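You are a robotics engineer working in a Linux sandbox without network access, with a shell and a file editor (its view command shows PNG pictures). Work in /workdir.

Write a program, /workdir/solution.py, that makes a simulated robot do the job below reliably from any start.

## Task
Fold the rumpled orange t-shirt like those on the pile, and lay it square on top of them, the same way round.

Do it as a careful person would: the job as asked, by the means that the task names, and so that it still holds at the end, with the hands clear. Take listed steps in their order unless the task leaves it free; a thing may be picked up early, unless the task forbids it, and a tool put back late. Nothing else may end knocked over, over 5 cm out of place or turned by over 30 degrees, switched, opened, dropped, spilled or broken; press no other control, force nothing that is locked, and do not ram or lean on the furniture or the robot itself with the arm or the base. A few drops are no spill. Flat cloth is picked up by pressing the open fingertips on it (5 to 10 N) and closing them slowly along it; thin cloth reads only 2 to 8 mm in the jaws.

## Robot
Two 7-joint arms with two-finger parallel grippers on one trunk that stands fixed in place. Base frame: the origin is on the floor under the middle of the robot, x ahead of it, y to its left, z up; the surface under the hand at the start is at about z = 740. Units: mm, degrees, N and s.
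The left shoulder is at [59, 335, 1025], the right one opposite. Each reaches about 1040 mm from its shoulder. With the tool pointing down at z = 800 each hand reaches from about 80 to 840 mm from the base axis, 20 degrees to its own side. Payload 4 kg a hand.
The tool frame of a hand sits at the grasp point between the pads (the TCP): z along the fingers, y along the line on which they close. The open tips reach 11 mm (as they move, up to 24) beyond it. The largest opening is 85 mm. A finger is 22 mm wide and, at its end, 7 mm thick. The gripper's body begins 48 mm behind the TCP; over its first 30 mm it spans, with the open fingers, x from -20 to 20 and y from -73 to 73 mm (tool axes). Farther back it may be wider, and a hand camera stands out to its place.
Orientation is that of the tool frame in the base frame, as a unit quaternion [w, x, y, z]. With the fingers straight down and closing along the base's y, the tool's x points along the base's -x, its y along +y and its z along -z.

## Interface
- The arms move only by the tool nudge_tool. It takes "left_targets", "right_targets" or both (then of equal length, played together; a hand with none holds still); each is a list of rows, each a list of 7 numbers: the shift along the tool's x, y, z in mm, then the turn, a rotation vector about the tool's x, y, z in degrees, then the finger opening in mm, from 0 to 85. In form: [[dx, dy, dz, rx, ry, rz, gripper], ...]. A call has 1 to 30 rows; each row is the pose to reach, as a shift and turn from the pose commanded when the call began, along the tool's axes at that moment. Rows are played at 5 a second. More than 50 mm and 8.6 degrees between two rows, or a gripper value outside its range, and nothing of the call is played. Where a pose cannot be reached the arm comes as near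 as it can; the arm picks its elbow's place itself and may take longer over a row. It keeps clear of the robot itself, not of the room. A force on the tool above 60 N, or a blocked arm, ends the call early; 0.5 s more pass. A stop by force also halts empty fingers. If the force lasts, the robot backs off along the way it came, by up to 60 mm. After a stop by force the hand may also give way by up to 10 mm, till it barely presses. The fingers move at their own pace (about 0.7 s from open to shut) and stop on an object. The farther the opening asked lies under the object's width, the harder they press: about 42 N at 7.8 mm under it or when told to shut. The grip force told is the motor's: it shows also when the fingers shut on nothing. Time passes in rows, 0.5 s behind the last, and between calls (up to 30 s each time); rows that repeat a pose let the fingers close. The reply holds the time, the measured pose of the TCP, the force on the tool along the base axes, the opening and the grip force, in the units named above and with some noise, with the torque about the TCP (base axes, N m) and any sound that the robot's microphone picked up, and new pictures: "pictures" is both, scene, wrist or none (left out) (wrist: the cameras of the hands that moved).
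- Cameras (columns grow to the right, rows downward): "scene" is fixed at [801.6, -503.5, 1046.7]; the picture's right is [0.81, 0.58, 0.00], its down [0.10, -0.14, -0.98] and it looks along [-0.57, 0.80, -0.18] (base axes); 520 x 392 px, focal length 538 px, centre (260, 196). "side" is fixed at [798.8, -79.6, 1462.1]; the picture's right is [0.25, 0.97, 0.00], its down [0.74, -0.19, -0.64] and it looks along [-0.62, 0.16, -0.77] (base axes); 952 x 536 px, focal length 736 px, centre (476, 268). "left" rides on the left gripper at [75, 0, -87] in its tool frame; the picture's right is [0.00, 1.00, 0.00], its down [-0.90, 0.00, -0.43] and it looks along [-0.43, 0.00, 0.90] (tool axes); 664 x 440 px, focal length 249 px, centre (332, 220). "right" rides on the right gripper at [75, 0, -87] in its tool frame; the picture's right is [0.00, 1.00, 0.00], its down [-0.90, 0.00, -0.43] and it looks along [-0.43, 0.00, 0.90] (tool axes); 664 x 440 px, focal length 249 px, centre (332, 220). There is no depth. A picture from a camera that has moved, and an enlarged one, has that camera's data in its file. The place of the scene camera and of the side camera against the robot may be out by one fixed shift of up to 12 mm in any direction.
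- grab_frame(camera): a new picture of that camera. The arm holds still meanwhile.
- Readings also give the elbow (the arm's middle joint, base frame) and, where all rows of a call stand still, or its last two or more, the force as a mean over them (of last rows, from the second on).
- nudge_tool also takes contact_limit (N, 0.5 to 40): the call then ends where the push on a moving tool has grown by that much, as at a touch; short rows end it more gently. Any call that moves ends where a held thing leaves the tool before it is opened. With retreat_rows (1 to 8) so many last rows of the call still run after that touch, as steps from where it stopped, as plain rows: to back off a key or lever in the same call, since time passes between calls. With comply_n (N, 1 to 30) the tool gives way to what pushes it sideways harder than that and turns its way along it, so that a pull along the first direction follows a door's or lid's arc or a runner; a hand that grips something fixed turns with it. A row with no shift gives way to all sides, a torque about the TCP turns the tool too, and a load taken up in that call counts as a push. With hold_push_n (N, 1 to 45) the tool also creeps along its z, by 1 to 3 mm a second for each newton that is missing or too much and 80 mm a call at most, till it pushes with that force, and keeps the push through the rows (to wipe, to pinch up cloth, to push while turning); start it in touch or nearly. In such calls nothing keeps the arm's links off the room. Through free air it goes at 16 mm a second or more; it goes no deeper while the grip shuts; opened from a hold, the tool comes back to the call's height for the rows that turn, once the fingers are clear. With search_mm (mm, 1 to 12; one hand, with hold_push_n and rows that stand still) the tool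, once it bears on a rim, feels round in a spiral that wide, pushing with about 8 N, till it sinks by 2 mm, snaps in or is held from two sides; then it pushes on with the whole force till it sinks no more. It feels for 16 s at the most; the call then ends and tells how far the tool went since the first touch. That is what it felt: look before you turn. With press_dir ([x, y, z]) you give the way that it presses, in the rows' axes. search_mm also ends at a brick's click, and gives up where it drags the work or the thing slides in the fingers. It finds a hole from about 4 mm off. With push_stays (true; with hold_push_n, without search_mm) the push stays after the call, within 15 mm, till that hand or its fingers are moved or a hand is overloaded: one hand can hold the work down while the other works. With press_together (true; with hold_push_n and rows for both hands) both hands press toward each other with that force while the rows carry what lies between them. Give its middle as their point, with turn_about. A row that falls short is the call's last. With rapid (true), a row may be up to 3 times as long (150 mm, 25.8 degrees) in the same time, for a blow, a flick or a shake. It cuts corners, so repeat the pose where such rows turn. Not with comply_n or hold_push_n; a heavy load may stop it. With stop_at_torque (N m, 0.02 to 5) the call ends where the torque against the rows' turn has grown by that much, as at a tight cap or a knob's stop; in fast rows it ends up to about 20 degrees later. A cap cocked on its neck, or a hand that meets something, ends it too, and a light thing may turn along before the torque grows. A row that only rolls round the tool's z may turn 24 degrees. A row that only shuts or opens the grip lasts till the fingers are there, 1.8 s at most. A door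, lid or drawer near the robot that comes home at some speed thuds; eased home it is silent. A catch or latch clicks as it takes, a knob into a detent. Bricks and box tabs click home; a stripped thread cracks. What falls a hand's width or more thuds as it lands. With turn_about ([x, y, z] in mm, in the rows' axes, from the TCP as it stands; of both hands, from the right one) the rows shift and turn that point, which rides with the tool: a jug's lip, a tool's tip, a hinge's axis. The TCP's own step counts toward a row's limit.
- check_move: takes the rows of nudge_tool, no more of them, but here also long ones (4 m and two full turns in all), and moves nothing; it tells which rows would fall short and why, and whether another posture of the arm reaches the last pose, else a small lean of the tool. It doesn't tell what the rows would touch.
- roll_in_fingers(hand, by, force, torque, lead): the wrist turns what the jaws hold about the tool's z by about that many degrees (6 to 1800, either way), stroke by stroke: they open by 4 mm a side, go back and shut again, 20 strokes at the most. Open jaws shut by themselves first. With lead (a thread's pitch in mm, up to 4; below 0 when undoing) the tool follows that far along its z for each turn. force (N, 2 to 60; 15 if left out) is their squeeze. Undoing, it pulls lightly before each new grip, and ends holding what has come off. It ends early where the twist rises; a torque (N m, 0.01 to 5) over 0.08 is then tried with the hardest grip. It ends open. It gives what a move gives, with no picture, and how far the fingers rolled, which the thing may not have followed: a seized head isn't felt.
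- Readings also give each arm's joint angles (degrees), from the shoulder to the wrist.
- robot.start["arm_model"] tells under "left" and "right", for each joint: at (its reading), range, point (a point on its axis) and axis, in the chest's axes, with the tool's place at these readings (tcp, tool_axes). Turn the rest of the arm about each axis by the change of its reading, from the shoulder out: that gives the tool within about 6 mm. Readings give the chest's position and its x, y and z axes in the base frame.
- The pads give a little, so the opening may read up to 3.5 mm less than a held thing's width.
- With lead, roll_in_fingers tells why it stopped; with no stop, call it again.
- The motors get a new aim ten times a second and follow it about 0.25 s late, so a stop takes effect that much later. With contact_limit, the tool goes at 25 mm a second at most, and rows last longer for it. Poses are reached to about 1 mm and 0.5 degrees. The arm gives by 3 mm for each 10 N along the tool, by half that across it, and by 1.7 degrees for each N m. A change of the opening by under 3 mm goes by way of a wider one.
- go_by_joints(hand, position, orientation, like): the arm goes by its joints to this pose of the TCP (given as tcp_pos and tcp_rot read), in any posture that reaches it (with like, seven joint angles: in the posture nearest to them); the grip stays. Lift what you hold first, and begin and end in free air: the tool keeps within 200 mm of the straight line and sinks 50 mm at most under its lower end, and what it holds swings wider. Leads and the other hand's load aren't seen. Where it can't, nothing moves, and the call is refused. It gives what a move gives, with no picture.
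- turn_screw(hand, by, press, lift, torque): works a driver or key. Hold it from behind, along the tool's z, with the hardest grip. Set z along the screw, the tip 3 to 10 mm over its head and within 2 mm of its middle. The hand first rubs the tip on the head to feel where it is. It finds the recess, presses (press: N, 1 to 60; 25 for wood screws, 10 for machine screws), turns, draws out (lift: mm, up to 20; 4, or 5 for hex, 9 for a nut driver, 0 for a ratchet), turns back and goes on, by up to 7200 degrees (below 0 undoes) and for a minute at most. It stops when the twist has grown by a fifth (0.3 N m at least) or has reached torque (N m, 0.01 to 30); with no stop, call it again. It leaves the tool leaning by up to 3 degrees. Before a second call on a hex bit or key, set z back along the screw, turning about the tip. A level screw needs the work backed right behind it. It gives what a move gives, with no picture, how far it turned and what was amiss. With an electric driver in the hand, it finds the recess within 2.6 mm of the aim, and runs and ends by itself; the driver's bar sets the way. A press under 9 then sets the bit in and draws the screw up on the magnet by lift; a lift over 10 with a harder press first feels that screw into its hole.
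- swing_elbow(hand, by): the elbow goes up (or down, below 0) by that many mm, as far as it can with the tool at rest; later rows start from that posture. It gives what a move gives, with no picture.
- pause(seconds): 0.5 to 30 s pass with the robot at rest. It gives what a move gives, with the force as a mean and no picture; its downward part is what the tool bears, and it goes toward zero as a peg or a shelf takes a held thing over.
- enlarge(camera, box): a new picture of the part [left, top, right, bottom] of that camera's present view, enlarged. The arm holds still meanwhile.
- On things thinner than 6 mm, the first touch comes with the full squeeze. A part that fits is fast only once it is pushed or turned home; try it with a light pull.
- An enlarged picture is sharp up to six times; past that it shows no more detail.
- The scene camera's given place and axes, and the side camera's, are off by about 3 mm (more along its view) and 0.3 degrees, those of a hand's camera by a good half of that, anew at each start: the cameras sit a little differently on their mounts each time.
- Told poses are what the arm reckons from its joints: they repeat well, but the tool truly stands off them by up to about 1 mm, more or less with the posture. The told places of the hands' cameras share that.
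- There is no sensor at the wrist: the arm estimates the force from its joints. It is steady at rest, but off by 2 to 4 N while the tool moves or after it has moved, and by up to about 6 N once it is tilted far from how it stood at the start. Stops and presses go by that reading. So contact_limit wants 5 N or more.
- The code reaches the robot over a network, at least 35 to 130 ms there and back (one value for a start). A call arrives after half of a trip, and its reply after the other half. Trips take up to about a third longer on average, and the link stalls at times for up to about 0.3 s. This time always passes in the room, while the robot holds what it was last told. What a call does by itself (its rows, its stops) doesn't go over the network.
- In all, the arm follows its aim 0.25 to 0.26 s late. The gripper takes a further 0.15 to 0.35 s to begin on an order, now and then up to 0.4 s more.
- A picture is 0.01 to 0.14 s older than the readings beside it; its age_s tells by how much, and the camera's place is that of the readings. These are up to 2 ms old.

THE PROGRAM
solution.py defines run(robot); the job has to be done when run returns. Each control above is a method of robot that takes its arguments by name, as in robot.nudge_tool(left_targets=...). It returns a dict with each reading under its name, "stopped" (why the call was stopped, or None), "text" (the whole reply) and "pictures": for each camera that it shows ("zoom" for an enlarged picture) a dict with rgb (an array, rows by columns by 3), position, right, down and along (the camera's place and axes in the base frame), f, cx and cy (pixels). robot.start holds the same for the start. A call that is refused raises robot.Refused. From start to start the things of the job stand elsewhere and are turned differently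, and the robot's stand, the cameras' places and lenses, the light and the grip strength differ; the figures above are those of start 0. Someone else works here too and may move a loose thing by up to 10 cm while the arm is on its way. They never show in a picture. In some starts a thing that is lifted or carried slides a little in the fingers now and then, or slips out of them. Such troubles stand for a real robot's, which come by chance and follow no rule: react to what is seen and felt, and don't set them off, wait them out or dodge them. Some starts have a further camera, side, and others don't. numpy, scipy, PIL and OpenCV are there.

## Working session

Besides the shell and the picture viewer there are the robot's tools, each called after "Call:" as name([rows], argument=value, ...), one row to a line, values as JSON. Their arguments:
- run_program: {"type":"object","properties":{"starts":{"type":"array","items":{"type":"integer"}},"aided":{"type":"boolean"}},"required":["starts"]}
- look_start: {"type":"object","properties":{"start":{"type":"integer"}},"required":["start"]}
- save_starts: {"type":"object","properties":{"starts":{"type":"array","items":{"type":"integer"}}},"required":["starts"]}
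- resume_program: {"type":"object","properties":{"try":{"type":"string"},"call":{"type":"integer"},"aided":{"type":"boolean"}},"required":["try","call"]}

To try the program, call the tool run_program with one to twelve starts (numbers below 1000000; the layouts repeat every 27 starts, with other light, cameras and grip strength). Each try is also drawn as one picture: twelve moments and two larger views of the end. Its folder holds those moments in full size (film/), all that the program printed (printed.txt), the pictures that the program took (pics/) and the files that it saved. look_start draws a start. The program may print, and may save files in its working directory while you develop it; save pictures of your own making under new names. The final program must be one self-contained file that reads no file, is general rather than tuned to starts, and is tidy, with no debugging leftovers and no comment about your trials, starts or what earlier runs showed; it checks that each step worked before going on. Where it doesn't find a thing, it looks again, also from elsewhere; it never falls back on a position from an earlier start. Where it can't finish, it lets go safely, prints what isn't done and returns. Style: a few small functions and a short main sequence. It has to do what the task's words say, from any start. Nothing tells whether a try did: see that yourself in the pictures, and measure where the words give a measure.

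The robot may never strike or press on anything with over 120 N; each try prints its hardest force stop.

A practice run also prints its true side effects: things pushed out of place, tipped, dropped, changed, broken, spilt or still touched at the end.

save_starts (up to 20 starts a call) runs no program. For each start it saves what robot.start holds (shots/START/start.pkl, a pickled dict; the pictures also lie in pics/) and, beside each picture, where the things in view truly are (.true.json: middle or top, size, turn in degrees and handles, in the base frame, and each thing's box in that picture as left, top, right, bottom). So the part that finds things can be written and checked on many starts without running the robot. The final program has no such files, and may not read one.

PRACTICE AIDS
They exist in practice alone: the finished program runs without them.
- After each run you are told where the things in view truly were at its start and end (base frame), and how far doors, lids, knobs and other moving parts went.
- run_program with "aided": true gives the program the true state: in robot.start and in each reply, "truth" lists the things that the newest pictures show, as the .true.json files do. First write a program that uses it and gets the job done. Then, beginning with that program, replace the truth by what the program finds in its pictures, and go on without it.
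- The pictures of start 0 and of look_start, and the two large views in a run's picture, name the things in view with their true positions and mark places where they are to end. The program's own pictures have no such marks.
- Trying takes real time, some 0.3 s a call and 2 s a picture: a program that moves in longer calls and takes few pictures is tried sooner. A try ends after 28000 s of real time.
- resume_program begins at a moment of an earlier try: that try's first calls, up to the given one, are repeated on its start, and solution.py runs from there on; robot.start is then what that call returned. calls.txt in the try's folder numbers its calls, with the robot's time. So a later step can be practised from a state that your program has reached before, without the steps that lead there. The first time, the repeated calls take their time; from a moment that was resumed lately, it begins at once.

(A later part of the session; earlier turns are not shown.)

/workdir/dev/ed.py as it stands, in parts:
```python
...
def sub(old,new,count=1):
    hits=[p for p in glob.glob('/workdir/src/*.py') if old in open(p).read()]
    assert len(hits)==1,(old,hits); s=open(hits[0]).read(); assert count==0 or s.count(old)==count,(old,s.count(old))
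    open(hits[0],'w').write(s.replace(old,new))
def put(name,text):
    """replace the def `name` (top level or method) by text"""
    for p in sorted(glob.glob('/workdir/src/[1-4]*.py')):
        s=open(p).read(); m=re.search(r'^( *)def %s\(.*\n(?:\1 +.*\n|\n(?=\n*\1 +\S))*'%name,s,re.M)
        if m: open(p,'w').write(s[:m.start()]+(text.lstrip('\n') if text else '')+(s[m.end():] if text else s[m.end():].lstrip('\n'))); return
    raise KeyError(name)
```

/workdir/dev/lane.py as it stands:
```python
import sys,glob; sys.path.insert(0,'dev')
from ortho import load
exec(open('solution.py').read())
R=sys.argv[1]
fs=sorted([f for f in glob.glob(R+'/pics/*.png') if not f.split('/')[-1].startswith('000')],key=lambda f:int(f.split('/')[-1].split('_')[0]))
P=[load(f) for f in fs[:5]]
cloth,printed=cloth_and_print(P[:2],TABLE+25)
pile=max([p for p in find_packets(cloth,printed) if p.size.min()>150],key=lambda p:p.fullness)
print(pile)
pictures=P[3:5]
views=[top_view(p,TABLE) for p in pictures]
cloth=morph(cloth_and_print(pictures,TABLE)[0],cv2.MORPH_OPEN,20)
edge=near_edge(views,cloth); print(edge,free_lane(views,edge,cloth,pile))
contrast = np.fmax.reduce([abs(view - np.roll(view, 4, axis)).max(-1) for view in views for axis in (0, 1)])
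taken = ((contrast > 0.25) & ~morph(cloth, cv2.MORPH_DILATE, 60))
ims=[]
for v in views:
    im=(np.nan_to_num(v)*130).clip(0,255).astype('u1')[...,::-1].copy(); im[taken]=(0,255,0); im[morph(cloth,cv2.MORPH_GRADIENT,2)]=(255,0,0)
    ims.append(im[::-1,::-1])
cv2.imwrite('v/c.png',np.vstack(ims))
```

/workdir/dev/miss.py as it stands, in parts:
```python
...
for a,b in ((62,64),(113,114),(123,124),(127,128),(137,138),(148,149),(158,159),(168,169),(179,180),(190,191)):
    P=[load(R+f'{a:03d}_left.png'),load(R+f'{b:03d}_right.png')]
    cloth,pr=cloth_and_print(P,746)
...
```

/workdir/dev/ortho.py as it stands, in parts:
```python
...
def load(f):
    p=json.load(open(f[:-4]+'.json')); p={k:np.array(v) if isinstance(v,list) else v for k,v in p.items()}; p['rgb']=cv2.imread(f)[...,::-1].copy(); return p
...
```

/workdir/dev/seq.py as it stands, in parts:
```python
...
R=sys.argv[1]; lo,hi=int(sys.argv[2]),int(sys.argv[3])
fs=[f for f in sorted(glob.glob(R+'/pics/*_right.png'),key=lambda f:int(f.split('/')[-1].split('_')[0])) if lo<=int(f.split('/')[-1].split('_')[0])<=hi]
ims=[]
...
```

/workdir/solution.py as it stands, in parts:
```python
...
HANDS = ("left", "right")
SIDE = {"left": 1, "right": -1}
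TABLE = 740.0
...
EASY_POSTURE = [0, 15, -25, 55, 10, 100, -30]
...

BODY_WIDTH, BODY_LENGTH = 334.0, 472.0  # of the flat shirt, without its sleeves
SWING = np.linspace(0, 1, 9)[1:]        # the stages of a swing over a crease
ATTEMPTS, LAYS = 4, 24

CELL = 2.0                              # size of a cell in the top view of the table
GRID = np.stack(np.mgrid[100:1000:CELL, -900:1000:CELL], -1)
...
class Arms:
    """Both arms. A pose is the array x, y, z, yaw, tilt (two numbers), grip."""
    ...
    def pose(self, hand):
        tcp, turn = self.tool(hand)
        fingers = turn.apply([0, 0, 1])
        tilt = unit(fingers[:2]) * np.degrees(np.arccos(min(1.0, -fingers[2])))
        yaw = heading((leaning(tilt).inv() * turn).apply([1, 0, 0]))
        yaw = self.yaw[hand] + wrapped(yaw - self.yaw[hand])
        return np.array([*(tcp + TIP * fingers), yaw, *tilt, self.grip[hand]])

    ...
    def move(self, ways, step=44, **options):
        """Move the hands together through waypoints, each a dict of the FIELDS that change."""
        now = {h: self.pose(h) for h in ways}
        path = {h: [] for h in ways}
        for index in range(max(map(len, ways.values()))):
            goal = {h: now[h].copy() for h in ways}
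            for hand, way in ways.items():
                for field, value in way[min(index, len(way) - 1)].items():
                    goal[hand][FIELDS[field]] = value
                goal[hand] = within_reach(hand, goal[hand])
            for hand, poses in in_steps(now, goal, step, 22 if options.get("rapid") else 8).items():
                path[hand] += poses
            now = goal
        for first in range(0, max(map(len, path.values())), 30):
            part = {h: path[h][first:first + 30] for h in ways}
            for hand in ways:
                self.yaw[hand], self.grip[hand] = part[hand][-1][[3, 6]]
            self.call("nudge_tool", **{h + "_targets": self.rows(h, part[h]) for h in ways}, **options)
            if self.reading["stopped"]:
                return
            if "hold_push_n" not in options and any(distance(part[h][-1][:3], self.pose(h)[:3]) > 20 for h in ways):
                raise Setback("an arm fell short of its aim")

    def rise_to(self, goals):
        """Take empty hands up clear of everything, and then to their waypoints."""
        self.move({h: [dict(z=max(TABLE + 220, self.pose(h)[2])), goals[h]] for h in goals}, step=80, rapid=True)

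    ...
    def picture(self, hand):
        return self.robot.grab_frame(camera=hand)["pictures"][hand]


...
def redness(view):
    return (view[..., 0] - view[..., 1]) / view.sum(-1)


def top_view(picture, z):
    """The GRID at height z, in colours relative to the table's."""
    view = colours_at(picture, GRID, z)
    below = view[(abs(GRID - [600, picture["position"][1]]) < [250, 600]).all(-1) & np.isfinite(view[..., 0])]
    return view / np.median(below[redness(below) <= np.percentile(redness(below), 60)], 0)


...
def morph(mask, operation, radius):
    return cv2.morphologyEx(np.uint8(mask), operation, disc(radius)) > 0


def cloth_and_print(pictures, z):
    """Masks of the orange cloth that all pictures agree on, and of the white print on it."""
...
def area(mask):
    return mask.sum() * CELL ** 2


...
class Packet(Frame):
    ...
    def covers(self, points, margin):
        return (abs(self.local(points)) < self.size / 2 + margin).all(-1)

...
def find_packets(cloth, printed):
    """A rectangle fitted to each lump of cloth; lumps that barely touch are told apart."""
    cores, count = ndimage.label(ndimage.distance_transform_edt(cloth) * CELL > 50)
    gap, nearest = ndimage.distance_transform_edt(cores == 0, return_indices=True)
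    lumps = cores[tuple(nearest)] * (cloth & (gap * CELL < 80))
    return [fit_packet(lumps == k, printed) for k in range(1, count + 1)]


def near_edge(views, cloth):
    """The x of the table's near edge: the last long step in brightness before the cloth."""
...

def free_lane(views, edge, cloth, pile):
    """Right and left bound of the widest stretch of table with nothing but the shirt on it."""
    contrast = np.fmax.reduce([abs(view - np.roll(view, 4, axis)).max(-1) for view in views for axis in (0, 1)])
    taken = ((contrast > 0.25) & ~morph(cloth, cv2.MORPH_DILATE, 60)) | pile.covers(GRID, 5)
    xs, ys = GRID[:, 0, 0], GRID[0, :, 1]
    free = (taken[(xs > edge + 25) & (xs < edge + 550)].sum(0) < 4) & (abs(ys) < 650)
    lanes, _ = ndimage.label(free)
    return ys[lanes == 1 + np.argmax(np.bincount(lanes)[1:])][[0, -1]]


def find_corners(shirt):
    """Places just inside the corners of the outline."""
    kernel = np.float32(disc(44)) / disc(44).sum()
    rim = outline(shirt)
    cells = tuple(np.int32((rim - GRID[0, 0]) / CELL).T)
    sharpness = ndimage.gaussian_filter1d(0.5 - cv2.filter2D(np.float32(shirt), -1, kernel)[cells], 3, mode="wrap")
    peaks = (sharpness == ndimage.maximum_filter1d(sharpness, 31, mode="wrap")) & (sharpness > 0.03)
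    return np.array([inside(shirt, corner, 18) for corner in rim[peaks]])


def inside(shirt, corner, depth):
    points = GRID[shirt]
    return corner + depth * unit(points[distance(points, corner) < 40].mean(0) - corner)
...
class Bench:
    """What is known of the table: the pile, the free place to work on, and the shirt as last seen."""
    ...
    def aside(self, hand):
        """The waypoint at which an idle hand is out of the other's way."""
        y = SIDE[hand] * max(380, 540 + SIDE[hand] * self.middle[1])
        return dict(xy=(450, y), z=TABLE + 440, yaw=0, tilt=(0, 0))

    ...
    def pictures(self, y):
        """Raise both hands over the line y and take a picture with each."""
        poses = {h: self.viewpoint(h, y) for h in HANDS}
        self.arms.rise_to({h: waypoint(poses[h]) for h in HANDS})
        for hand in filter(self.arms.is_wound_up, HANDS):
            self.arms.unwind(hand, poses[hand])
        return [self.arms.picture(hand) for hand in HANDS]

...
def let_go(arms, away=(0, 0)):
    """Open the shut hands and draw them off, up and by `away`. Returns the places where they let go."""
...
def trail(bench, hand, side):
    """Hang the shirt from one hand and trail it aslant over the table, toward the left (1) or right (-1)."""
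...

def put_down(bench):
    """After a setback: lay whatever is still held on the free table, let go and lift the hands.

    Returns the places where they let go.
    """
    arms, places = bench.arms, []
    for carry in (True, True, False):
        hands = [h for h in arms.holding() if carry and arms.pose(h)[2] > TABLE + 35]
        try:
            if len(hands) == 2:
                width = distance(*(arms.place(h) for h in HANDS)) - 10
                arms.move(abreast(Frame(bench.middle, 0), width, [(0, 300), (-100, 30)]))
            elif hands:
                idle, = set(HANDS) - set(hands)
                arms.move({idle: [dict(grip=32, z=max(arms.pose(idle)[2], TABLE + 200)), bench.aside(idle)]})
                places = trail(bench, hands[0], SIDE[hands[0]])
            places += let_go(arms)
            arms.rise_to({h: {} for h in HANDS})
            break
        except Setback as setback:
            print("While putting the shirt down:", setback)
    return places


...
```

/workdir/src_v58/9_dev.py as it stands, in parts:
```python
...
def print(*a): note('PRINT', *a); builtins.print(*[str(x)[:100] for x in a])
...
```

View /workdir/v/a.png

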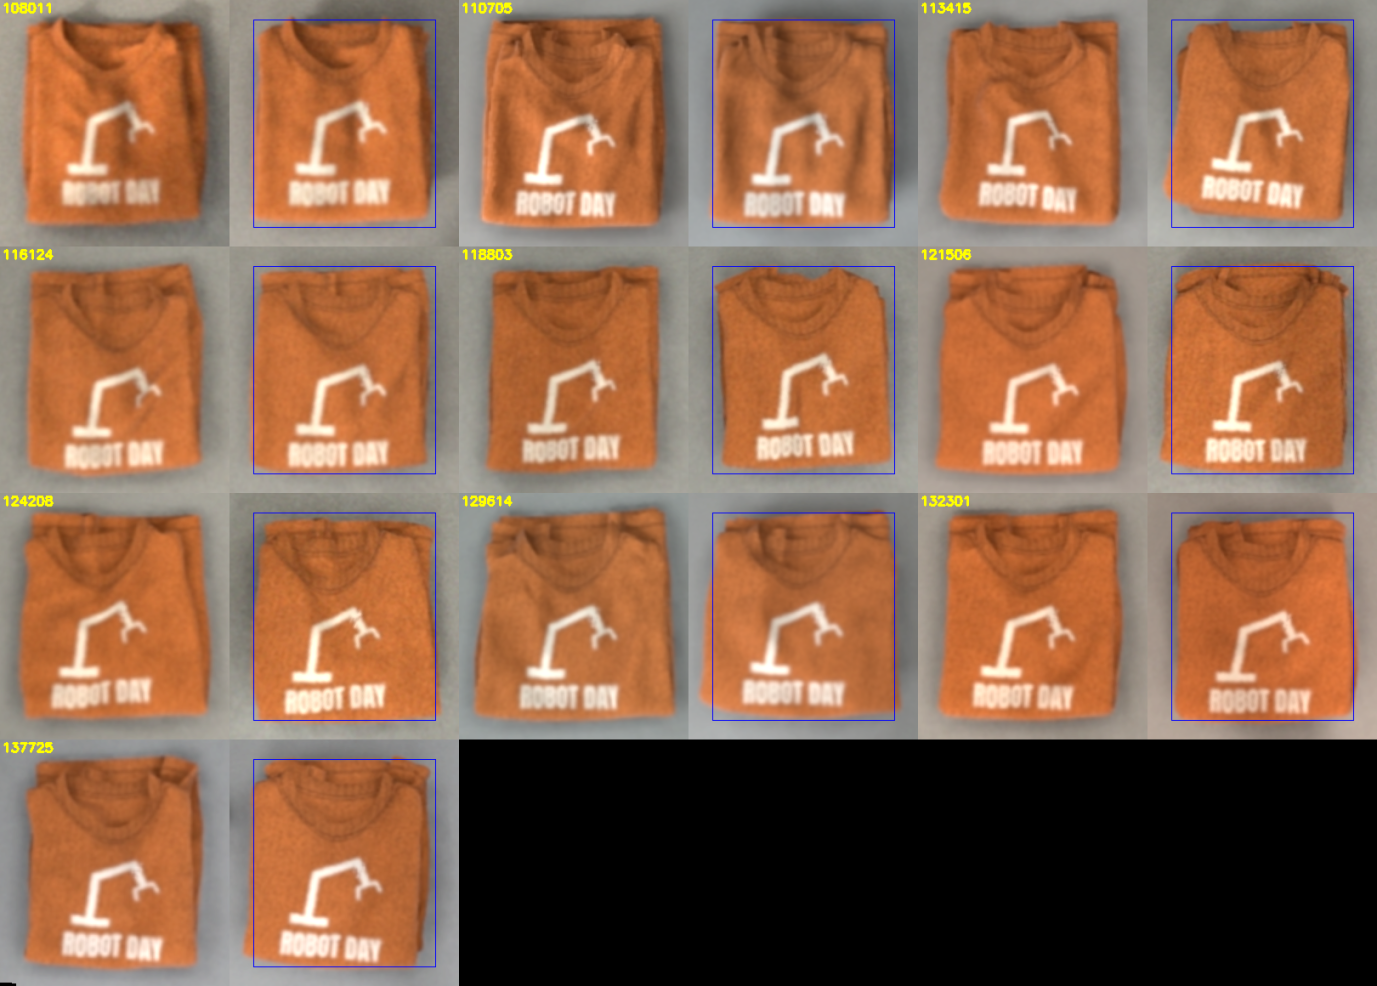

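```bash
cd /workdir && python3 - <<'E'
import cv2,numpy as np,json
R='/workdir/runs/065_start126909/pics/'
ims=[cv2.imread(R+f+'.png') for f in ('091_left','092_right','102_left','103_right','105_left','130_left')]
cv2.imwrite('/workdir/v/d.png',np.vstack([np.hstack(ims[i:i+2]) for i in (0,2,4)]))
E
cat > dev/lanes.py <<'E'
import sys,glob,os; sys.path.insert(0,'dev')
from ortho import load
from multiprocessing import Pool
exec(open('solution.py').read())
cv2.setNumThreads(1)
def one(R):
    fs=sorted([f for f in glob.glob(R+'/pics/*.png') if not f.split('/')[-1].startswith('000')],key=lambda f:int(f.split('/')[-1].split('_')[0]))
    r=[i for i,f in enumerate(fs) if f.endswith('right.png') and i and fs[i-1].endswith('left.png') and int(f.split('/')[-1][:3])-int(fs[i-1].split('/')[-1][:3])<=2][:2]
    A=[load(fs[r[0]-1]),load(fs[r[0]])]; pictures=[load(fs[r[1]-1]),load(fs[r[1]])]
    pile=max([p for p in find_packets(*cloth_and_print(A,TABLE+25)) if p.size.min()>150],key=lambda p:p.fullness)
    views=[top_view(p,TABLE) for p in pictures]
    cloth=morph(cloth_and_print(pictures,TABLE)[0],cv2.MORPH_OPEN,20)
    edge=near_edge(views,cloth)
    contrast = np.fmax.reduce([abs(view - np.roll(view, 4, axis)).max(-1) for view in views for axis in (0, 1)])
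    out=[]
    gap=ndimage.distance_transform_edt(~cloth)*CELL
    for lim,d in ((0.25,60),(0.25,120),(0.35,120),(0.5,120)):
        taken = ((contrast > lim) & (gap>d)) | pile.covers(GRID, 5)
        xs, ys = GRID[:, 0, 0], GRID[0, :, 1]
        free = (taken[(xs > edge + 25) & (xs < edge + 550)].sum(0) < 4) & (abs(ys) < 650)
        lanes, _ = ndimage.label(free)
        a,b=ys[lanes == 1 + np.argmax(np.bincount(lanes)[1:])][[0, -1]]
        out.append('%5d %4d'%(a,b-a))
    return '%s L%d e%d | '%(R[5:],int(R.split('start')[1])%27,edge)+' |'.join(out)
Rs=[R for n in ('060','061','062','063','064','065') for R in glob.glob('runs/'+n+'_start*')]
print(os.cpu_count(),len(Rs))
def safe(R):
    try: return one(R)
    except Exception as e: return R+' '+repr(e)
with Pool(min(8,os.cpu_count())) as p: print('\n'.join(p.map(safe,Rs)))
E
timeout 150 python3 dev/lanes.py
```

```text
2 52
060_start120909 L3 e242 |   -92  584 |  -92  584 |  -92  584 |  -94  586
060_start911873 L2 e290 |  -296  602 | -296  602 | -298  604 | -332  638
060_start17041 L4 e340 |  -422  698 | -422  698 | -424  700 | -430  706
060_start231 L15 e340 |  -624  582 | -624  582 | -626  584 | -648  606
060_start30218 L5 e192 |  -422  632 | -422  632 | -422  632 | -440  650
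060_start232 L16 e242 |  -400  584 | -400  584 | -424  608 | -430  614
060_start5003 L8 e292 |  -576  638 | -576  638 | -578  640 | -616  678
060_start233 L17 e290 |  -472  654 | -472  654 | -474  656 | -502  684
060_start702254 L11 e190 |  -312  712 | -312  712 | -314  714 | -316  716
060_start480126 L12 e342 |  -418  578 | -418  578 | -418  578 | -422  582
060_start333335 L20 e192 |  -472  706 | -472  706 | -474  708 | -500  734
060_start64577 L20 e194 |  -474  706 | -474  706 | -476  708 | -502  734
061_start5003 L8 e292 |  -576  638 | -576  638 | -578  640 | -616  678
062_start21619 L19 e342 |  -518  622 | -518  622 | -520  624 | -554  658
062_start10806 L6 e344 |  -422  708 | -422  708 | -424  710 | -446  732
062_start16214 L14 e292 |  -646  594 | -646  594 | -646  594 | -648  596
062_start5401 L1 e196 |  -420  584 | -420  584 | -422  586 | -444  608
062_start8102 L2 e292 |  -300  604 | -300  604 | -318  622 | -332  636
062_start27023 L23 e292 |  -372  692 | -372  692 | -374  694 | -388  708
062_start29725 L25 e344 |  -422  754 | -422  754 | -424  756 | -442  774
062_start13507 L7 e294 |  -346  710 | -346  710 | -348  712 | -386  750
062_start18918 L18 e244 |  -312  700 | -312  700 | -314  702 | -314  702
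062_start2700 L0 e246 |  -420  658 | -420  658 | -422  660 | -426  664
062_start32426 L26 e290 |  -242  608 | -242  608 | -242  608 | -244  610
062_start24321 L21 e242 |  -372  624 | -372  624 | -374  626 | -376  628
runs/063_start222 IndexError('list index out of range')
runs/063_start219 IndexError('list index out of range')
runs/063_start2700 IndexError('list index out of range')
064_start64809 L9 e290 |  -344  660 | -344  660 | -348  664 | -390  706
064_start72913 L13 e244 |  -422  734 | -422  734 | -426  738 | -446  758
064_start83724 L24 e292 |  -244  552 | -244  552 | -246  554 | -248  556
064_start70211 L11 e194 |  -324  722 | -324  722 | -324  722 | -328  726
064_start81020 L20 e192 |  -474  706 | -474  706 | -476  708 | -482  714
064_start67510 L10 e338 |  -424  762 | -424  762 | -426  764 | -446  784
064_start59405 L5 e192 |  -424  632 | -424  632 | -424  632 | -444  652
064_start56703 L3 e242 |   -90  580 |  -90  580 |  -92  582 |  -94  584
064_start75615 L15 e344 |  -622  580 | -622  580 | -624  582 | -648  606
064_start62108 L8 e294 |  -546  608 | -546  608 | -570  632 | -618  680
064_start78317 L17 e296 |  -446  626 | -446  626 | -480  660 | -498  678
064_start54000 L0 e242 |  -420  658 | -420  658 | -422  660 | -430  668
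065_start137725 L25 e344 |  -422  752 | -422  752 | -424  754 | -430  760
065_start132301 L1 e194 |  -422  590 | -422  590 | -422  590 | -426  594
065_start108011 L11 e196 |  -298  698 | -298  698 | -324  724 | -330  730
065_start116124 L24 e294 |  -250  562 | -250  562 | -262  574 | -276  588
065_start135019 L19 e342 |  -238  338 | -496  596 | -498  598 | -524  624
065_start118803 L3 e242 |   -88  580 |  -88  580 |  -88  580 |  -90  582
065_start121506 L6 e342 |  -422  706 | -422  706 | -422  706 | -446  730
065_start124208 L8 e292 |  -574  638 | -574  638 | -576  640 | -594  658
065_start126909 L9 e290 |  -346  660 | -346  660 | -348  662 | -386  700
065_start110705 L5 e192 |  -396  604 | -396  604 | -400  608 | -432  640
065_start113415 L15 e342 |  -620  578 | -620  578 | -620  578 | -648  606
065_start129614 L14 e290 |  -648  596 | -648  596 | -648  596 | -648  596
```

View /workdir/v/d.png

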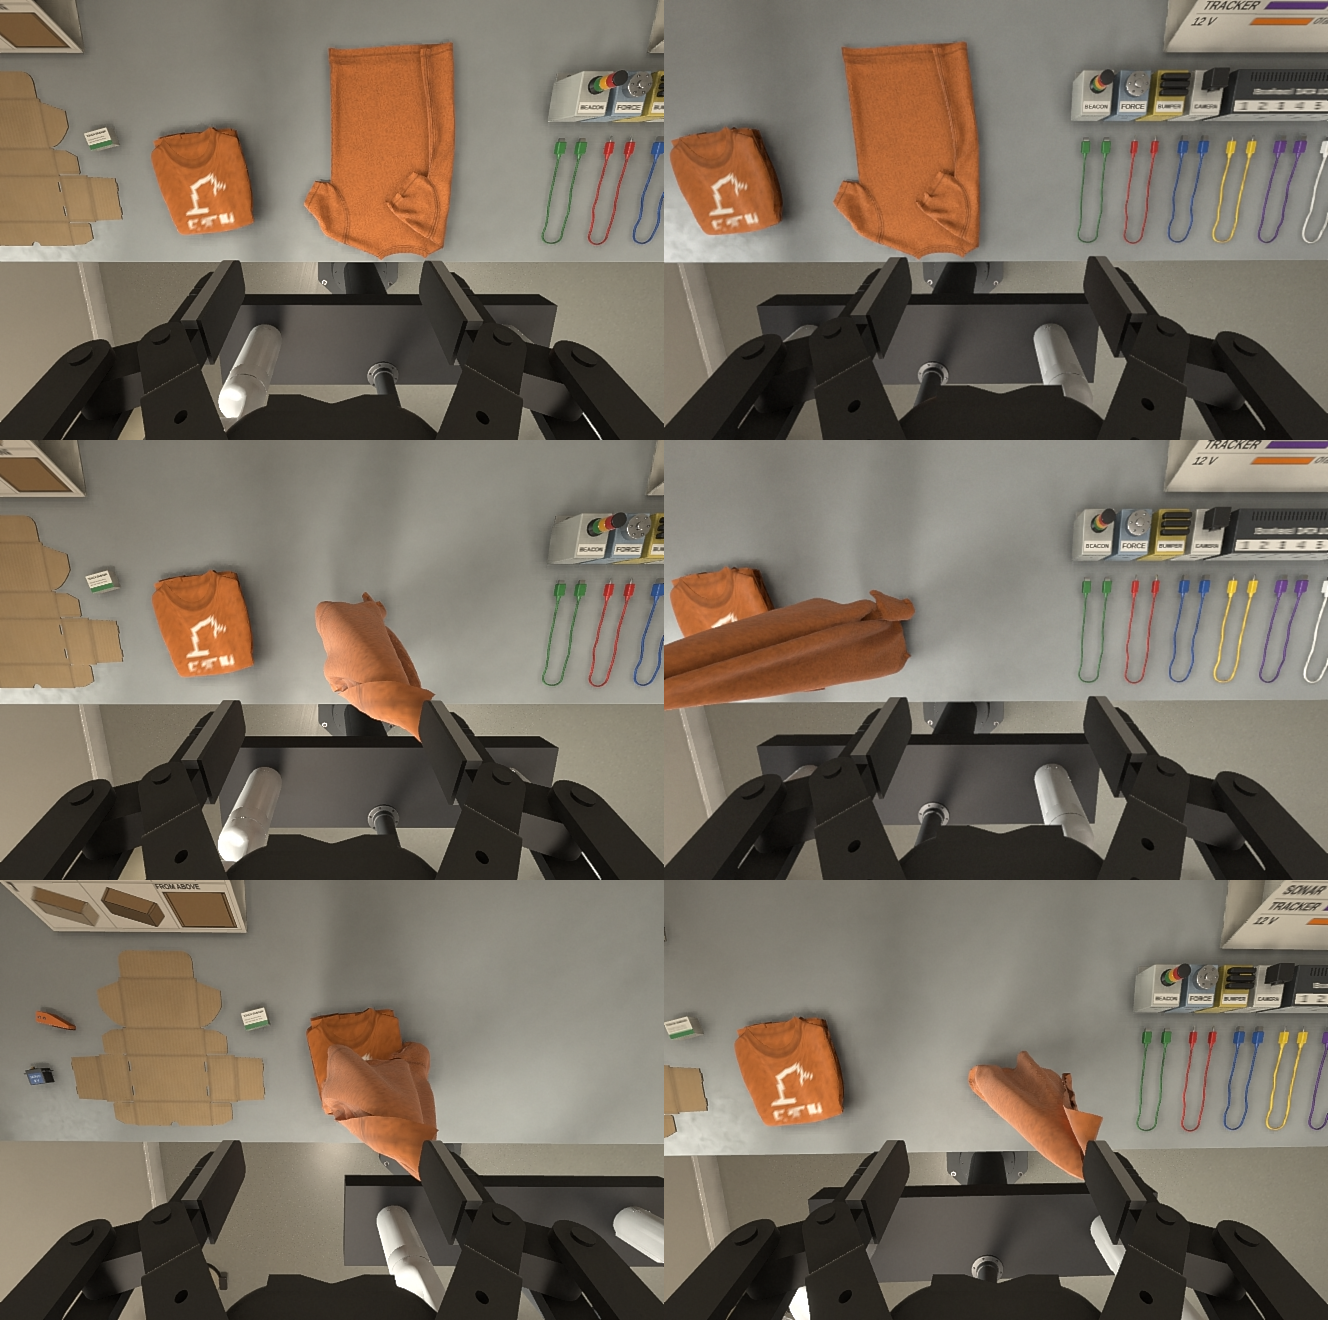

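```bash
cd /workdir && for d in runs/064_* runs/065_*; do echo $(stat -c %y $d/pics/000_left.png | cut -c12-19) $(stat -c %y $d/film.png | cut -c12-19) $d $(tail -1 $d/calls.txt); done | sort; cat dev/ed.py final.sh; cp solution_v65.py solution.py; cat >> solution.py <<'E'


def at_fingers(picture):
    near = np.float32(picture["rgb"][262:330, 150:514]) + 1
    return (redness(near) > 0.16).sum()


def run(robot):
    bench = Bench(Arms(robot)); arms = bench.arms
    bench.middle = np.array([546.0, -16.0])
    hand, other = "left", "right"
    print("start", [at_fingers(p) for p in bench.pictures(-16)])
    z = arms.pose(hand)[2]
    try:
        arms.move({hand: [dict(z=z + up, grip=85) for up in (90, -40, 90, -40, 90, 0)]}, step=140, rapid=True)
    except Setback as s:
        print(s)
    n = [at_fingers(p) for p in bench.pictures(-16)]
    print("shaken", n)
    if n[0] > 50:
        arms.rise_to({other: bench.aside(other)})
        trail(bench, hand, SIDE[hand])
        arms.move({other: [dict(xy=bench.middle, z=TABLE + up, grip=70) for up in (150, 20)]})
        arms.move({other: [{}] * 4 + [dict(grip=g) for g in (35, 0)]}, hold_push_n=7)
        print(arms.reading[other + "_gripper_width"])
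        arms.picture(hand)
        arms.move({hand: [dict(z=TABLE + 330)]}, step=12, contact_limit=30)
        print(arms.reading["text"])
        arms.picture(hand)
        let_go(arms)
        print("stripped", [at_fingers(p) for p in bench.pictures(-16)])
E
```

```text
00:00:00 00:00:00 runs/064_start54000 256 572.1 s grab_frame
00:00:00 00:00:00 runs/064_start56703 155 369.2 s grab_frame
00:00:00 00:00:00 runs/064_start59405 141 330.2 s grab_frame
00:00:00 00:00:00 runs/064_start62108 316 763.9 s grab_frame
00:00:00 00:00:00 runs/064_start64809 350 843.5 s grab_frame
00:00:00 00:00:00 runs/064_start67510 141 324.6 s grab_frame
00:00:00 00:00:00 runs/064_start70211 321 699.7 s grab_frame
00:00:00 00:00:00 runs/064_start72913 141 318.0 s grab_frame
00:00:00 00:00:00 runs/064_start75615 141 320.4 s grab_frame
00:00:00 00:00:00 runs/064_start78317 151 327.7 s grab_frame
00:00:00 00:00:00 runs/064_start81020 152 347.0 s grab_frame
00:00:00 00:00:00 runs/064_start83724 152 332.2 s grab_frame
00:00:00 00:00:00 runs/065_start108011 154 359.1 s grab_frame
00:00:00 00:00:00 runs/065_start110705 143 307.3 s grab_frame
00:00:00 00:00:00 runs/065_start113415 143 333.2 s grab_frame
00:00:00 00:00:00 runs/065_start116124 292 635.5 s grab_frame
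00:00:00 00:00:00 runs/065_start118803 157 352.7 s grab_frame
00:00:00 00:00:00 runs/065_start121506 152 339.3 s grab_frame
00:00:00 00:00:00 runs/065_start124208 144 324.9 s grab_frame
00:00:00 00:00:00 runs/065_start126909 106 203.2 s nudge_tool
00:00:00 00:00:00 runs/065_start129614 157 356.4 s grab_frame
00:00:00 00:00:00 runs/065_start132301 154 347.6 s grab_frame
00:00:00 00:00:00 runs/065_start135019 730 1629.5 s nudge_tool
00:00:00 00:00:00 runs/065_start137725 155 336.3 s grab_frame
import re,glob
def sub(old,new,count=1):
    hits=[p for p in glob.glob('/workdir/src/*.py') if old in open(p).read()]
    assert len(hits)==1,(old,hits); s=open(hits[0]).read(); assert count==0 or s.count(old)==count,(old,s.count(old))
    open(hits[0],'w').write(s.replace(old,new))
def put(name,text):
    """replace the def `name` (top level or method) by text"""
    for p in sorted(glob.glob('/workdir/src/[1-4]*.py')):
        s=open(p).read(); m=re.search(r'^( *)def %s\(.*\n(?:\1 +.*\n|\n(?=\n*\1 +\S))*'%name,s,re.M)
        if m: open(p,'w').write(s[:m.start()]+(text.lstrip('\n') if text else '')+(s[m.end():] if text else s[m.end():].lstrip('\n'))); return
    raise KeyError(name)
cd /workdir; cat src/[1-4]_*.py | grep -v '#dev$' | sed -E 's/ or dev_reject\([01]\)//' > solution.py; python3 -c "import ast;ast.parse(open('solution.py').read())" && wc -l solution.py; grep -nE 'dev|DEV|note\(' solution.py; awk 'length>120{print FILENAME": "FNR" long"}' solution.py
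```

Call:
resume_program(try="065_start126909", call=77)

```text
start 126909: the program ran to its end; ended at 221 s after 20 calls; force stops 1, the hardest at 60 N; side effects: none; picture: runs/066_start126909/film.png
truly, at the start (base frame, mm): orange t-shirt middle [566.0, 96.0, 764.0], its own corners (two of the hem, then the upper outer ends) [[500.0, 77.0, 741.0], [525.0, 83.0, 742.0], [605.0, 55.0, 741.0], [478.0, 195.0, 741.0]], the middle of its top edge [606.0, 151.0, 742.0], 20% lying open; folded orange t-shirt middle [489.0, 441.0, 771.0], turned -79.0 degrees; folded orange t-shirt middle [500.0, 454.0, 750.0], turned -82.0 degrees; green plug middle [571.0, -391.0, 746.0], turned -90.0 degrees
truly, at the end (base frame, mm): orange t-shirt middle [570.0, -87.0, 763.0], its own corners (two of the hem, then the upper outer ends) [[485.0, 82.0, 742.0], [617.0, -29.0, 742.0], [566.0, -245.0, 745.0], [595.0, -119.0, 764.0]], the middle of its top edge [601.0, -67.0, 742.0], 25% lying open
truly, parts that move: brown mailer right inner wall turns from 90 (shut) to 0 (open) degrees: 0 at the start, 0 to 0 on the way, 0 at the end; brown mailer right wall top turns from 90 (shut) to 0 (open) degrees: 0 at the start, 0 to 0 on the way, 0 at the end; brown mailer right outer wall turns from 90 (shut) to 0 (open) degrees: -0 at the start, -0 to -0 on the way, -0 at the end; brown mailer right back ear turns from 90 (shut) to 0 (open) degrees: 0 at the start, 0 to 0 on the way, 0 at the end; brown mailer right front ear turns from 90 (shut) to 0 (open) degrees: -0 at the start, -0 to -0 on the way, -0 at the end; brown mailer right lid wing turns from 90 (shut) to 0 (open) degrees: 0 at the start, 0 to 0 on the way, 0 at the end
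start [np.int64(1097), np.int64(1)]
shaken [np.int64(808), np.int64(2)]
7.7
time: 214.3
left_tcp_pos: [353.3, 163.9, 1094.1]
left_tcp_rot: [0.001, 1.0, -0.001, 0.003]
left_wrist_force: [0.4, 0.2, -0.6]
left_torque: [-0.13, -0.24, 0.01]
left_gripper_width: 84.8
left_gripper_force: 0.1
left_joint angles: [-6.1, 5.4, -38.9, 93.3, 3.5, 82.2, -33.0]
left_elbow: [95.0, 341.1, 1444.1]
right_tcp_pos: [547.0, -17.4, 770.5]
right_tcp_rot: [0.012, 1.0, -0.001, 0.022]
right_wrist_force: [-0.8, -0.4, 7.6]
right_torque: [-0.25, -0.1, -0.24]
right_gripper_width: 7.7
right_gripper_force: 27.8
right_joint angles: [15.8, 58.1, -36.0, 77.3, 40.3, 56.3, -61.4]
right_elbow: [404.1, -240.0, 1249.9]
left joints allow a turn about the tool's z of: [270.0, -140.0]
chest position: [-0.2, -0.1, 1024.9]
chest axes: [[1.0, 0.0, 0.0002], [0.0, 1.0, 0.0], [-0.0002, 0.0, 1.0]]
stops so far: 1, the hardest at 60 N
stripped [np.int64(0), np.int64(0)]
```

```bash
cd /workdir && sh final.sh && cmp solution.py solution_v65.py; python3 - <<'E'
import sys; sys.path.insert(0,'dev')
from ed import *
put('free_lane','''
def free_lane(views, edge, cloth, pile):
    """Right and left bound of the widest stretch of table with nothing but the shirt and shadows on it."""
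    contrast = np.fmax.reduce([abs(view - np.roll(view, 4, axis)).max(-1) for view in views for axis in (0, 1)])
    contrast[morph(cloth, cv2.MORPH_DILATE, 120)] = 0
    xs, ys = GRID[:, 0, 0], GRID[0, :, 1]
    for shadow in (0.25, 0.35, 0.5):
        taken = (contrast > shadow) | pile.covers(GRID, 5)
        lanes, _ = ndimage.label((taken[(xs > edge + 25) & (xs < edge + 550)].sum(0) < 4) & (abs(ys) < 650))
        right, left = ys[lanes == 1 + np.argmax(np.bincount(lanes)[1:])][[0, -1]]
        if left - right > SLEEVE_SPAN:
            break
    return right, left


def cloth_at_fingers(picture):
    """Whether the picture of a raised, open hand shows cloth hanging from its fingers."""
    rows, columns = np.indices(picture["rgb"].shape[:2])
    right, down = (columns - picture["cx"]) / picture["f"], (rows - picture["cy"]) / picture["f"]
    colours = np.float32(picture["rgb"][(abs(right) < 0.7) & (down > 0.19) & (down < 0.45)]) + 1
    return (redness(colours) > 0.16).sum() > 150
''')
sub('''BODY_WIDTH, BODY_LENGTH = 334.0, 472.0  # of the flat shirt, without its sleeves
''','''BODY_WIDTH, BODY_LENGTH = 334.0, 472.0  # of the flat shirt, without its sleeves
SLEEVE_SPAN = 524.0
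''')
sub('''def put_down(bench):''','''def free_fingers(bench):
    """Raise the hands. If the shirt has caught on a finger, hold it down with the other hand and draw that out."""
    arms, pictures = bench.arms, bench.pictures(bench.middle[1])
    for hand, other, picture in zip(HANDS, HANDS[::-1], pictures):
        if cloth_at_fingers(picture):
            print("The shirt has caught on a finger.")
            arms.rise_to({other: bench.aside(other)})
            trail(bench, hand, SIDE[hand])
            arms.move({other: [dict(xy=bench.middle, z=TABLE + up, grip=70) for up in (150, 20)]})
            arms.move({other: [{}] * 4 + [dict(grip=grip) for grip in (35, 0)]}, hold_push_n=7)
            arms.move({hand: [dict(z=TABLE + 330)]}, step=12, contact_limit=30)
            let_go(arms)
            return


def put_down(bench):''')
sub('''            places += let_go(arms)
            arms.rise_to({h: {} for h in HANDS})
''','''            places += let_go(arms)
            free_fingers(bench)
''')
E
sh final.sh; diff solution_v65.py solution.py | grep -c '^[<>]'
cat > dev/chk.py <<'E'
import sys,glob,os,json; sys.path.insert(0,'dev')
from ortho import load
exec(open('solution.py').read())
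n=0; hits={}
for R in sorted(glob.glob('runs/06[45]_start*')):
    if '135019' in R: continue
    for f in glob.glob(R+'/pics/*.png'):
        if os.path.basename(f).startswith('000'): continue
        p=load(f)
        if p['position'][2]<1330: continue
        n+=1
        if cloth_at_fingers(p): hits.setdefault(R,[]).append(os.path.basename(f))
print(n,hits)
# the recovery through put_down, on a robot that only echoes its aims
class Fake:
    class Refused(Exception): pass
    def __init__(s):
        s.start={'stopped':None}
        for h in HANDS: s.start.update({h+'_tcp_pos':[500,200*SIDE[h],1000],h+'_tcp_rot':[0,1,0,0],h+'_gripper_width':32,h+'_joint angles':EASY_POSTURE})
    def nudge_tool(s,**k):
        for h in HANDS:
            if h+'_targets' in k:
                r=k[h+'_targets'][-1]; T=Rotation.from_quat(np.roll(s.start[h+'_tcp_rot'],-1))
                s.start[h+'_tcp_pos']=s.start[h+'_tcp_pos']+T.apply(r[:3]); s.start[h+'_tcp_rot']=np.roll((T*Rotation.from_rotvec(r[3:6],degrees=True)).as_quat(),1); s.start[h+'_gripper_width']=max(r[6],5)
                print(h,np.round(s.start[h+'_tcp_pos']),r[6])
        return s.start
    def grab_frame(s,camera): return {'pictures':{camera:load('runs/065_start126909/pics/'+{'left':'102_left','right':'103_right'}[camera]+'.png')}}
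print(put_down(Bench(Arms(Fake()))))
E
timeout 60 python3 dev/chk.py; python3 dev/lane.py runs/065_start135019 | tail -1; python3 dev/lane.py runs/065_start116124 | tail -1; cp solution.py solution_v67.py
```

```text
868 solution.py
896 solution.py
40
698 {'runs/064_start59405': ['088_left.png', '123_left.png', '074_left.png', '099_left.png', '047_left.png', '063_left.png', '020_left.png', '006_left.png', '017_left.png', '112_left.png', '033_left.png', '007_right.png'], 'runs/064_start62108': ['178_left.png', '155_left.png', '050_left.png', '142_left.png', '105_left.png', '118_left.png', '191_left.png', '064_left.png', '264_left.png', '252_left.png', '203_left.png'], 'runs/064_start64809': ['351_left.png', '240_left.png', '106_left.png', '287_left.png', '299_left.png'], 'runs/064_start70211': ['013_left.png', '010_right.png'], 'runs/064_start75615': ['088_left.png', '123_left.png', '074_left.png', '099_left.png', '063_left.png', '020_left.png', '049_left.png', '034_left.png', '112_left.png'], 'runs/065_start110705': ['006_left.png', '007_right.png'], 'runs/065_start113415': ['077_left.png', '102_left.png', '053_left.png', '023_left.png', '037_left.png', '091_left.png', '066_left.png', '115_left.png', '125_left.png'], 'runs/065_start124208': ['090_left.png', '101_left.png', '051_left.png', '066_left.png', '115_left.png'], 'runs/065_start126909': ['127_left.png', '102_left.png', '109_left.png', '116_left.png', '113_left.png', '130_left.png', '105_left.png', '124_left.png', '120_left.png'], 'runs/065_start129614': ['104_left.png', '036_left.png', '142_left.png', '023_left.png', '052_left.png', '091_left.png', '129_left.png', '066_left.png', '080_left.png', '115_left.png']}
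left [ 464.  210. 1253.] 85.0
right [ 464. -110. 1253.] 85.0
The shirt has caught on a finger.
right [ 450. -490. 1204.] 85.0
left [699. 198. 842.] 85.0
left [734. 231. 794.] 85.0
right [540.  50. 784.] 70.0
right [540.  50. 784.] 0.0
left [ 728.  232. 1093.] 85.0
right [540.  50. 784.] 32.0
right [540.  50. 862.] 32.0
[]
342.0 (np.float64(-496.0), np.float64(100.0))
294.0 (np.float64(-250.0), np.float64(312.0))
```

```bash
cd /workdir && python3 - <<'E'
import sys; sys.path.insert(0,'dev')
from ed import *
put('cloth_at_fingers','''
def cloth_at_fingers(picture):
    """Whether the picture of a raised, open hand shows cloth reaching from its fingers down toward the table."""
    rows, columns = np.indices(picture["rgb"].shape[:2])
    right, down = (columns - picture["cx"]) / picture["f"], (rows - picture["cy"]) / picture["f"]
    lumps, _ = ndimage.label(morph(redness(np.float32(picture["rgb"]) + 1) > 0.15, cv2.MORPH_OPEN, 4))
    at_fingers = lumps[(abs(right) < 0.7) & (down > 0.21) & (down < 0.45)]
    return np.intersect1d(at_fingers, lumps[down < -0.05]).any()
''')
import cv2,numpy as np
ims=[cv2.imread('runs/'+f+'.png') for f in ('064_start59405/pics/088_left','064_start62108/pics/178_left','064_start70211/pics/013_left','065_start129614/pics/104_left')]
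cv2.imwrite('v/d.png',cv2.resize(np.vstack([np.hstack(ims[i:i+2]) for i in (0,2)]),None,fx=.75,fy=.75))
E
sh final.sh; timeout 60 python3 dev/chk.py | head -4
```

```text
897 solution.py
698 {'runs/064_start59405': ['018_right.png', '006_left.png', '017_left.png', '007_right.png'], 'runs/064_start62108': ['178_left.png', '155_left.png', '050_left.png', '142_left.png', '105_left.png', '118_left.png', '191_left.png', '064_left.png', '264_left.png', '285_left.png', '252_left.png', '203_left.png', '274_left.png'], 'runs/064_start64809': ['288_right.png'], 'runs/064_start70211': ['024_left.png', '013_left.png', '006_left.png', '007_right.png', '009_left.png', '010_right.png'], 'runs/064_start75615': ['088_left.png', '123_left.png', '074_left.png', '099_left.png', '063_left.png', '020_left.png', '049_left.png', '034_left.png', '112_left.png'], 'runs/065_start108011': ['006_left.png', '007_right.png'], 'runs/065_start110705': ['006_left.png'], 'runs/065_start113415': ['077_left.png', '102_left.png', '053_left.png', '023_left.png', '037_left.png', '091_left.png', '066_left.png', '115_left.png', '125_left.png'], 'runs/065_start124208': ['077_left.png', '090_left.png', '101_left.png', '051_left.png', '066_left.png', '115_left.png'], 'runs/065_start126909': ['127_left.png', '102_left.png', '109_left.png', '116_left.png', '113_left.png', '130_left.png', '105_left.png', '124_left.png', '120_left.png'], 'runs/065_start129614': ['104_left.png', '036_left.png', '142_left.png', '023_left.png', '052_left.png', '091_left.png', '129_left.png', '066_left.png', '080_left.png', '115_left.png']}
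left [ 464.  210. 1253.] 85.0
right [ 464. -110. 1253.] 85.0
The shirt has caught on a finger.
```

View /workdir/v/d.png

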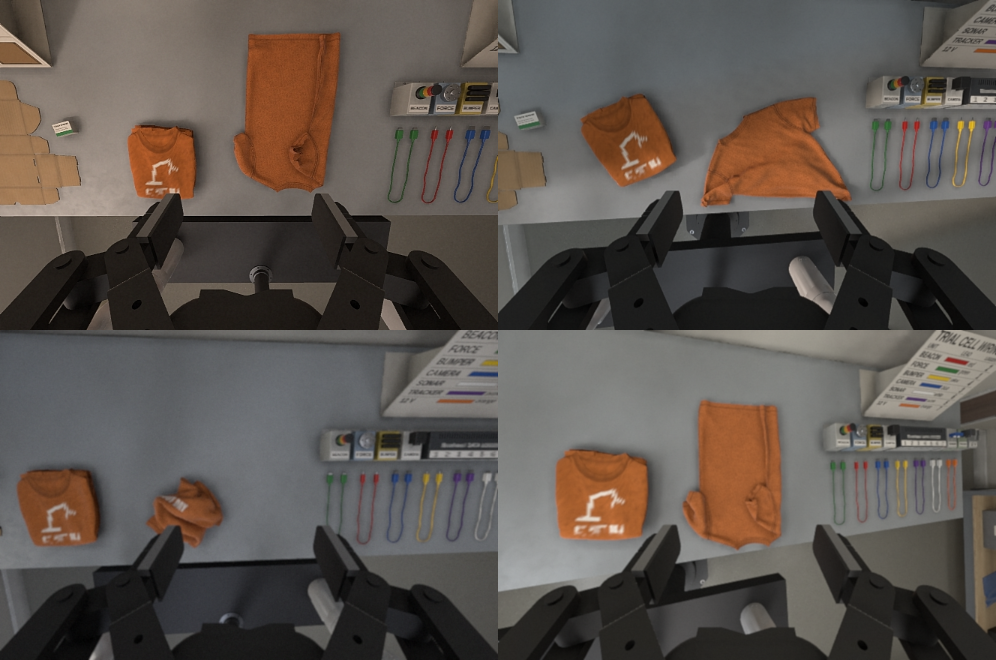

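```bash
cd /workdir && python3 - <<'E'
import sys; sys.path.insert(0,'dev')
from ed import *
put('cloth_at_fingers','''
def cloth_at_fingers(picture):
    """How much cloth the picture of an open hand shows around its fingers."""
    rows, columns = np.indices(picture["rgb"].shape[:2])
    right, down = (columns - picture["cx"]) / picture["f"], (rows - picture["cy"]) / picture["f"]
    colours = np.float32(picture["rgb"][(abs(right) < 0.7) & (down > 0.19) & (down < 0.45)]) + 1
    return (redness(colours) > 0.16).sum()


def cloth_in_the_air(pictures):
    """The area of cloth that one picture shows where the other shows bare table."""
    lying, _ = cloth_and_print(pictures, TABLE + 15)
    return max(area(cloth_and_print([picture], TABLE + 15)[0] & ~morph(lying, cv2.MORPH_DILATE, 30))
               for picture in pictures)
''')
put('free_fingers','''
def free_fingers(bench):
    """Raise the hands. If the shirt has caught on a finger, hold it down with the other hand and draw that out."""
    arms, pictures = bench.arms, bench.pictures(bench.middle[1])
    left, right = map(cloth_at_fingers, pictures)
    if max(left, right) > 150 and cloth_in_the_air(pictures) > 20000:
        print("The shirt has caught on a finger.")
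        hand, other = HANDS if left > right else HANDS[::-1]
        arms.rise_to({other: bench.aside(other)})
        trail(bench, hand, SIDE[hand])
        arms.move({other: [dict(xy=bench.middle, z=TABLE + up, grip=70) for up in (150, 20)]})
        arms.move({other: [{}] * 4 + [dict(grip=grip) for grip in (35, 0)]}, hold_push_n=7)
        arms.move({hand: [dict(z=TABLE + 330)]}, step=12, contact_limit=30)
        let_go(arms)
''')
s=open('dev/chk.py').read()
a,b=s.index('n=0; hits'),s.index('# the recovery')
open('dev/chk.py','w').write(s[:a]+'''for R in sorted(glob.glob('runs/06[45]_start*')):
    if '135019' in R: continue
    out=[]
    for f in sorted(glob.glob(R+'/pics/*left.png')):
        k=int(os.path.basename(f)[:3]); g=R+'/pics/%03d_right.png'%(k+1)
        if k==0 or not os.path.exists(g): continue
        P=[load(f),load(g)]
        if max(map(cloth_at_fingers,P))>150: out.append(int(cloth_in_the_air(P)))
    if out: print(R,out)
'''+s[b:])
E
sh final.sh; timeout 70 python3 dev/chk.py; cp solution.py solution_v67.py
```

```text
903 solution.py
runs/064_start59405 [324, 660, 476, 960, 1108, 1740, 448, 1792, 964, 444]
runs/064_start62108 [2164, 2176, 2212, 2224, 604, 2164, 2192, 2172, 2180, 2280, 2220]
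runs/064_start64809 [2072, 2056, 1260, 1324, 1396]
runs/064_start70211 [0, 1068]
runs/064_start75615 [1724, 1752, 1732, 1732, 1692, 1764, 1804, 1756, 1776]
runs/065_start110705 [0]
runs/065_start113415 [528, 524, 512, 492, 520, 524, 508, 496, 508]
runs/065_start124208 [436, 476, 448, 488, 488]
runs/065_start126909 [39880, 59680, 41956, 39240, 60692, 36384, 30212, 42228, 35552]
runs/065_start129614 [544, 580, 548, 584, 568, 604, 564, 520, 540, 576]
left [ 464.  210. 1253.] 85.0
right [ 464. -110. 1253.] 85.0
The shirt has caught on a finger.
right [ 450. -490. 1204.] 85.0
left [699. 198. 842.] 85.0
left [734. 231. 794.] 85.0
right [540.  50. 784.] 70.0
right [540.  50. 784.] 0.0
left [ 728.  232. 1093.] 85.0
right [540.  50. 784.] 32.0
right [540.  50. 862.] 32.0
[]
```

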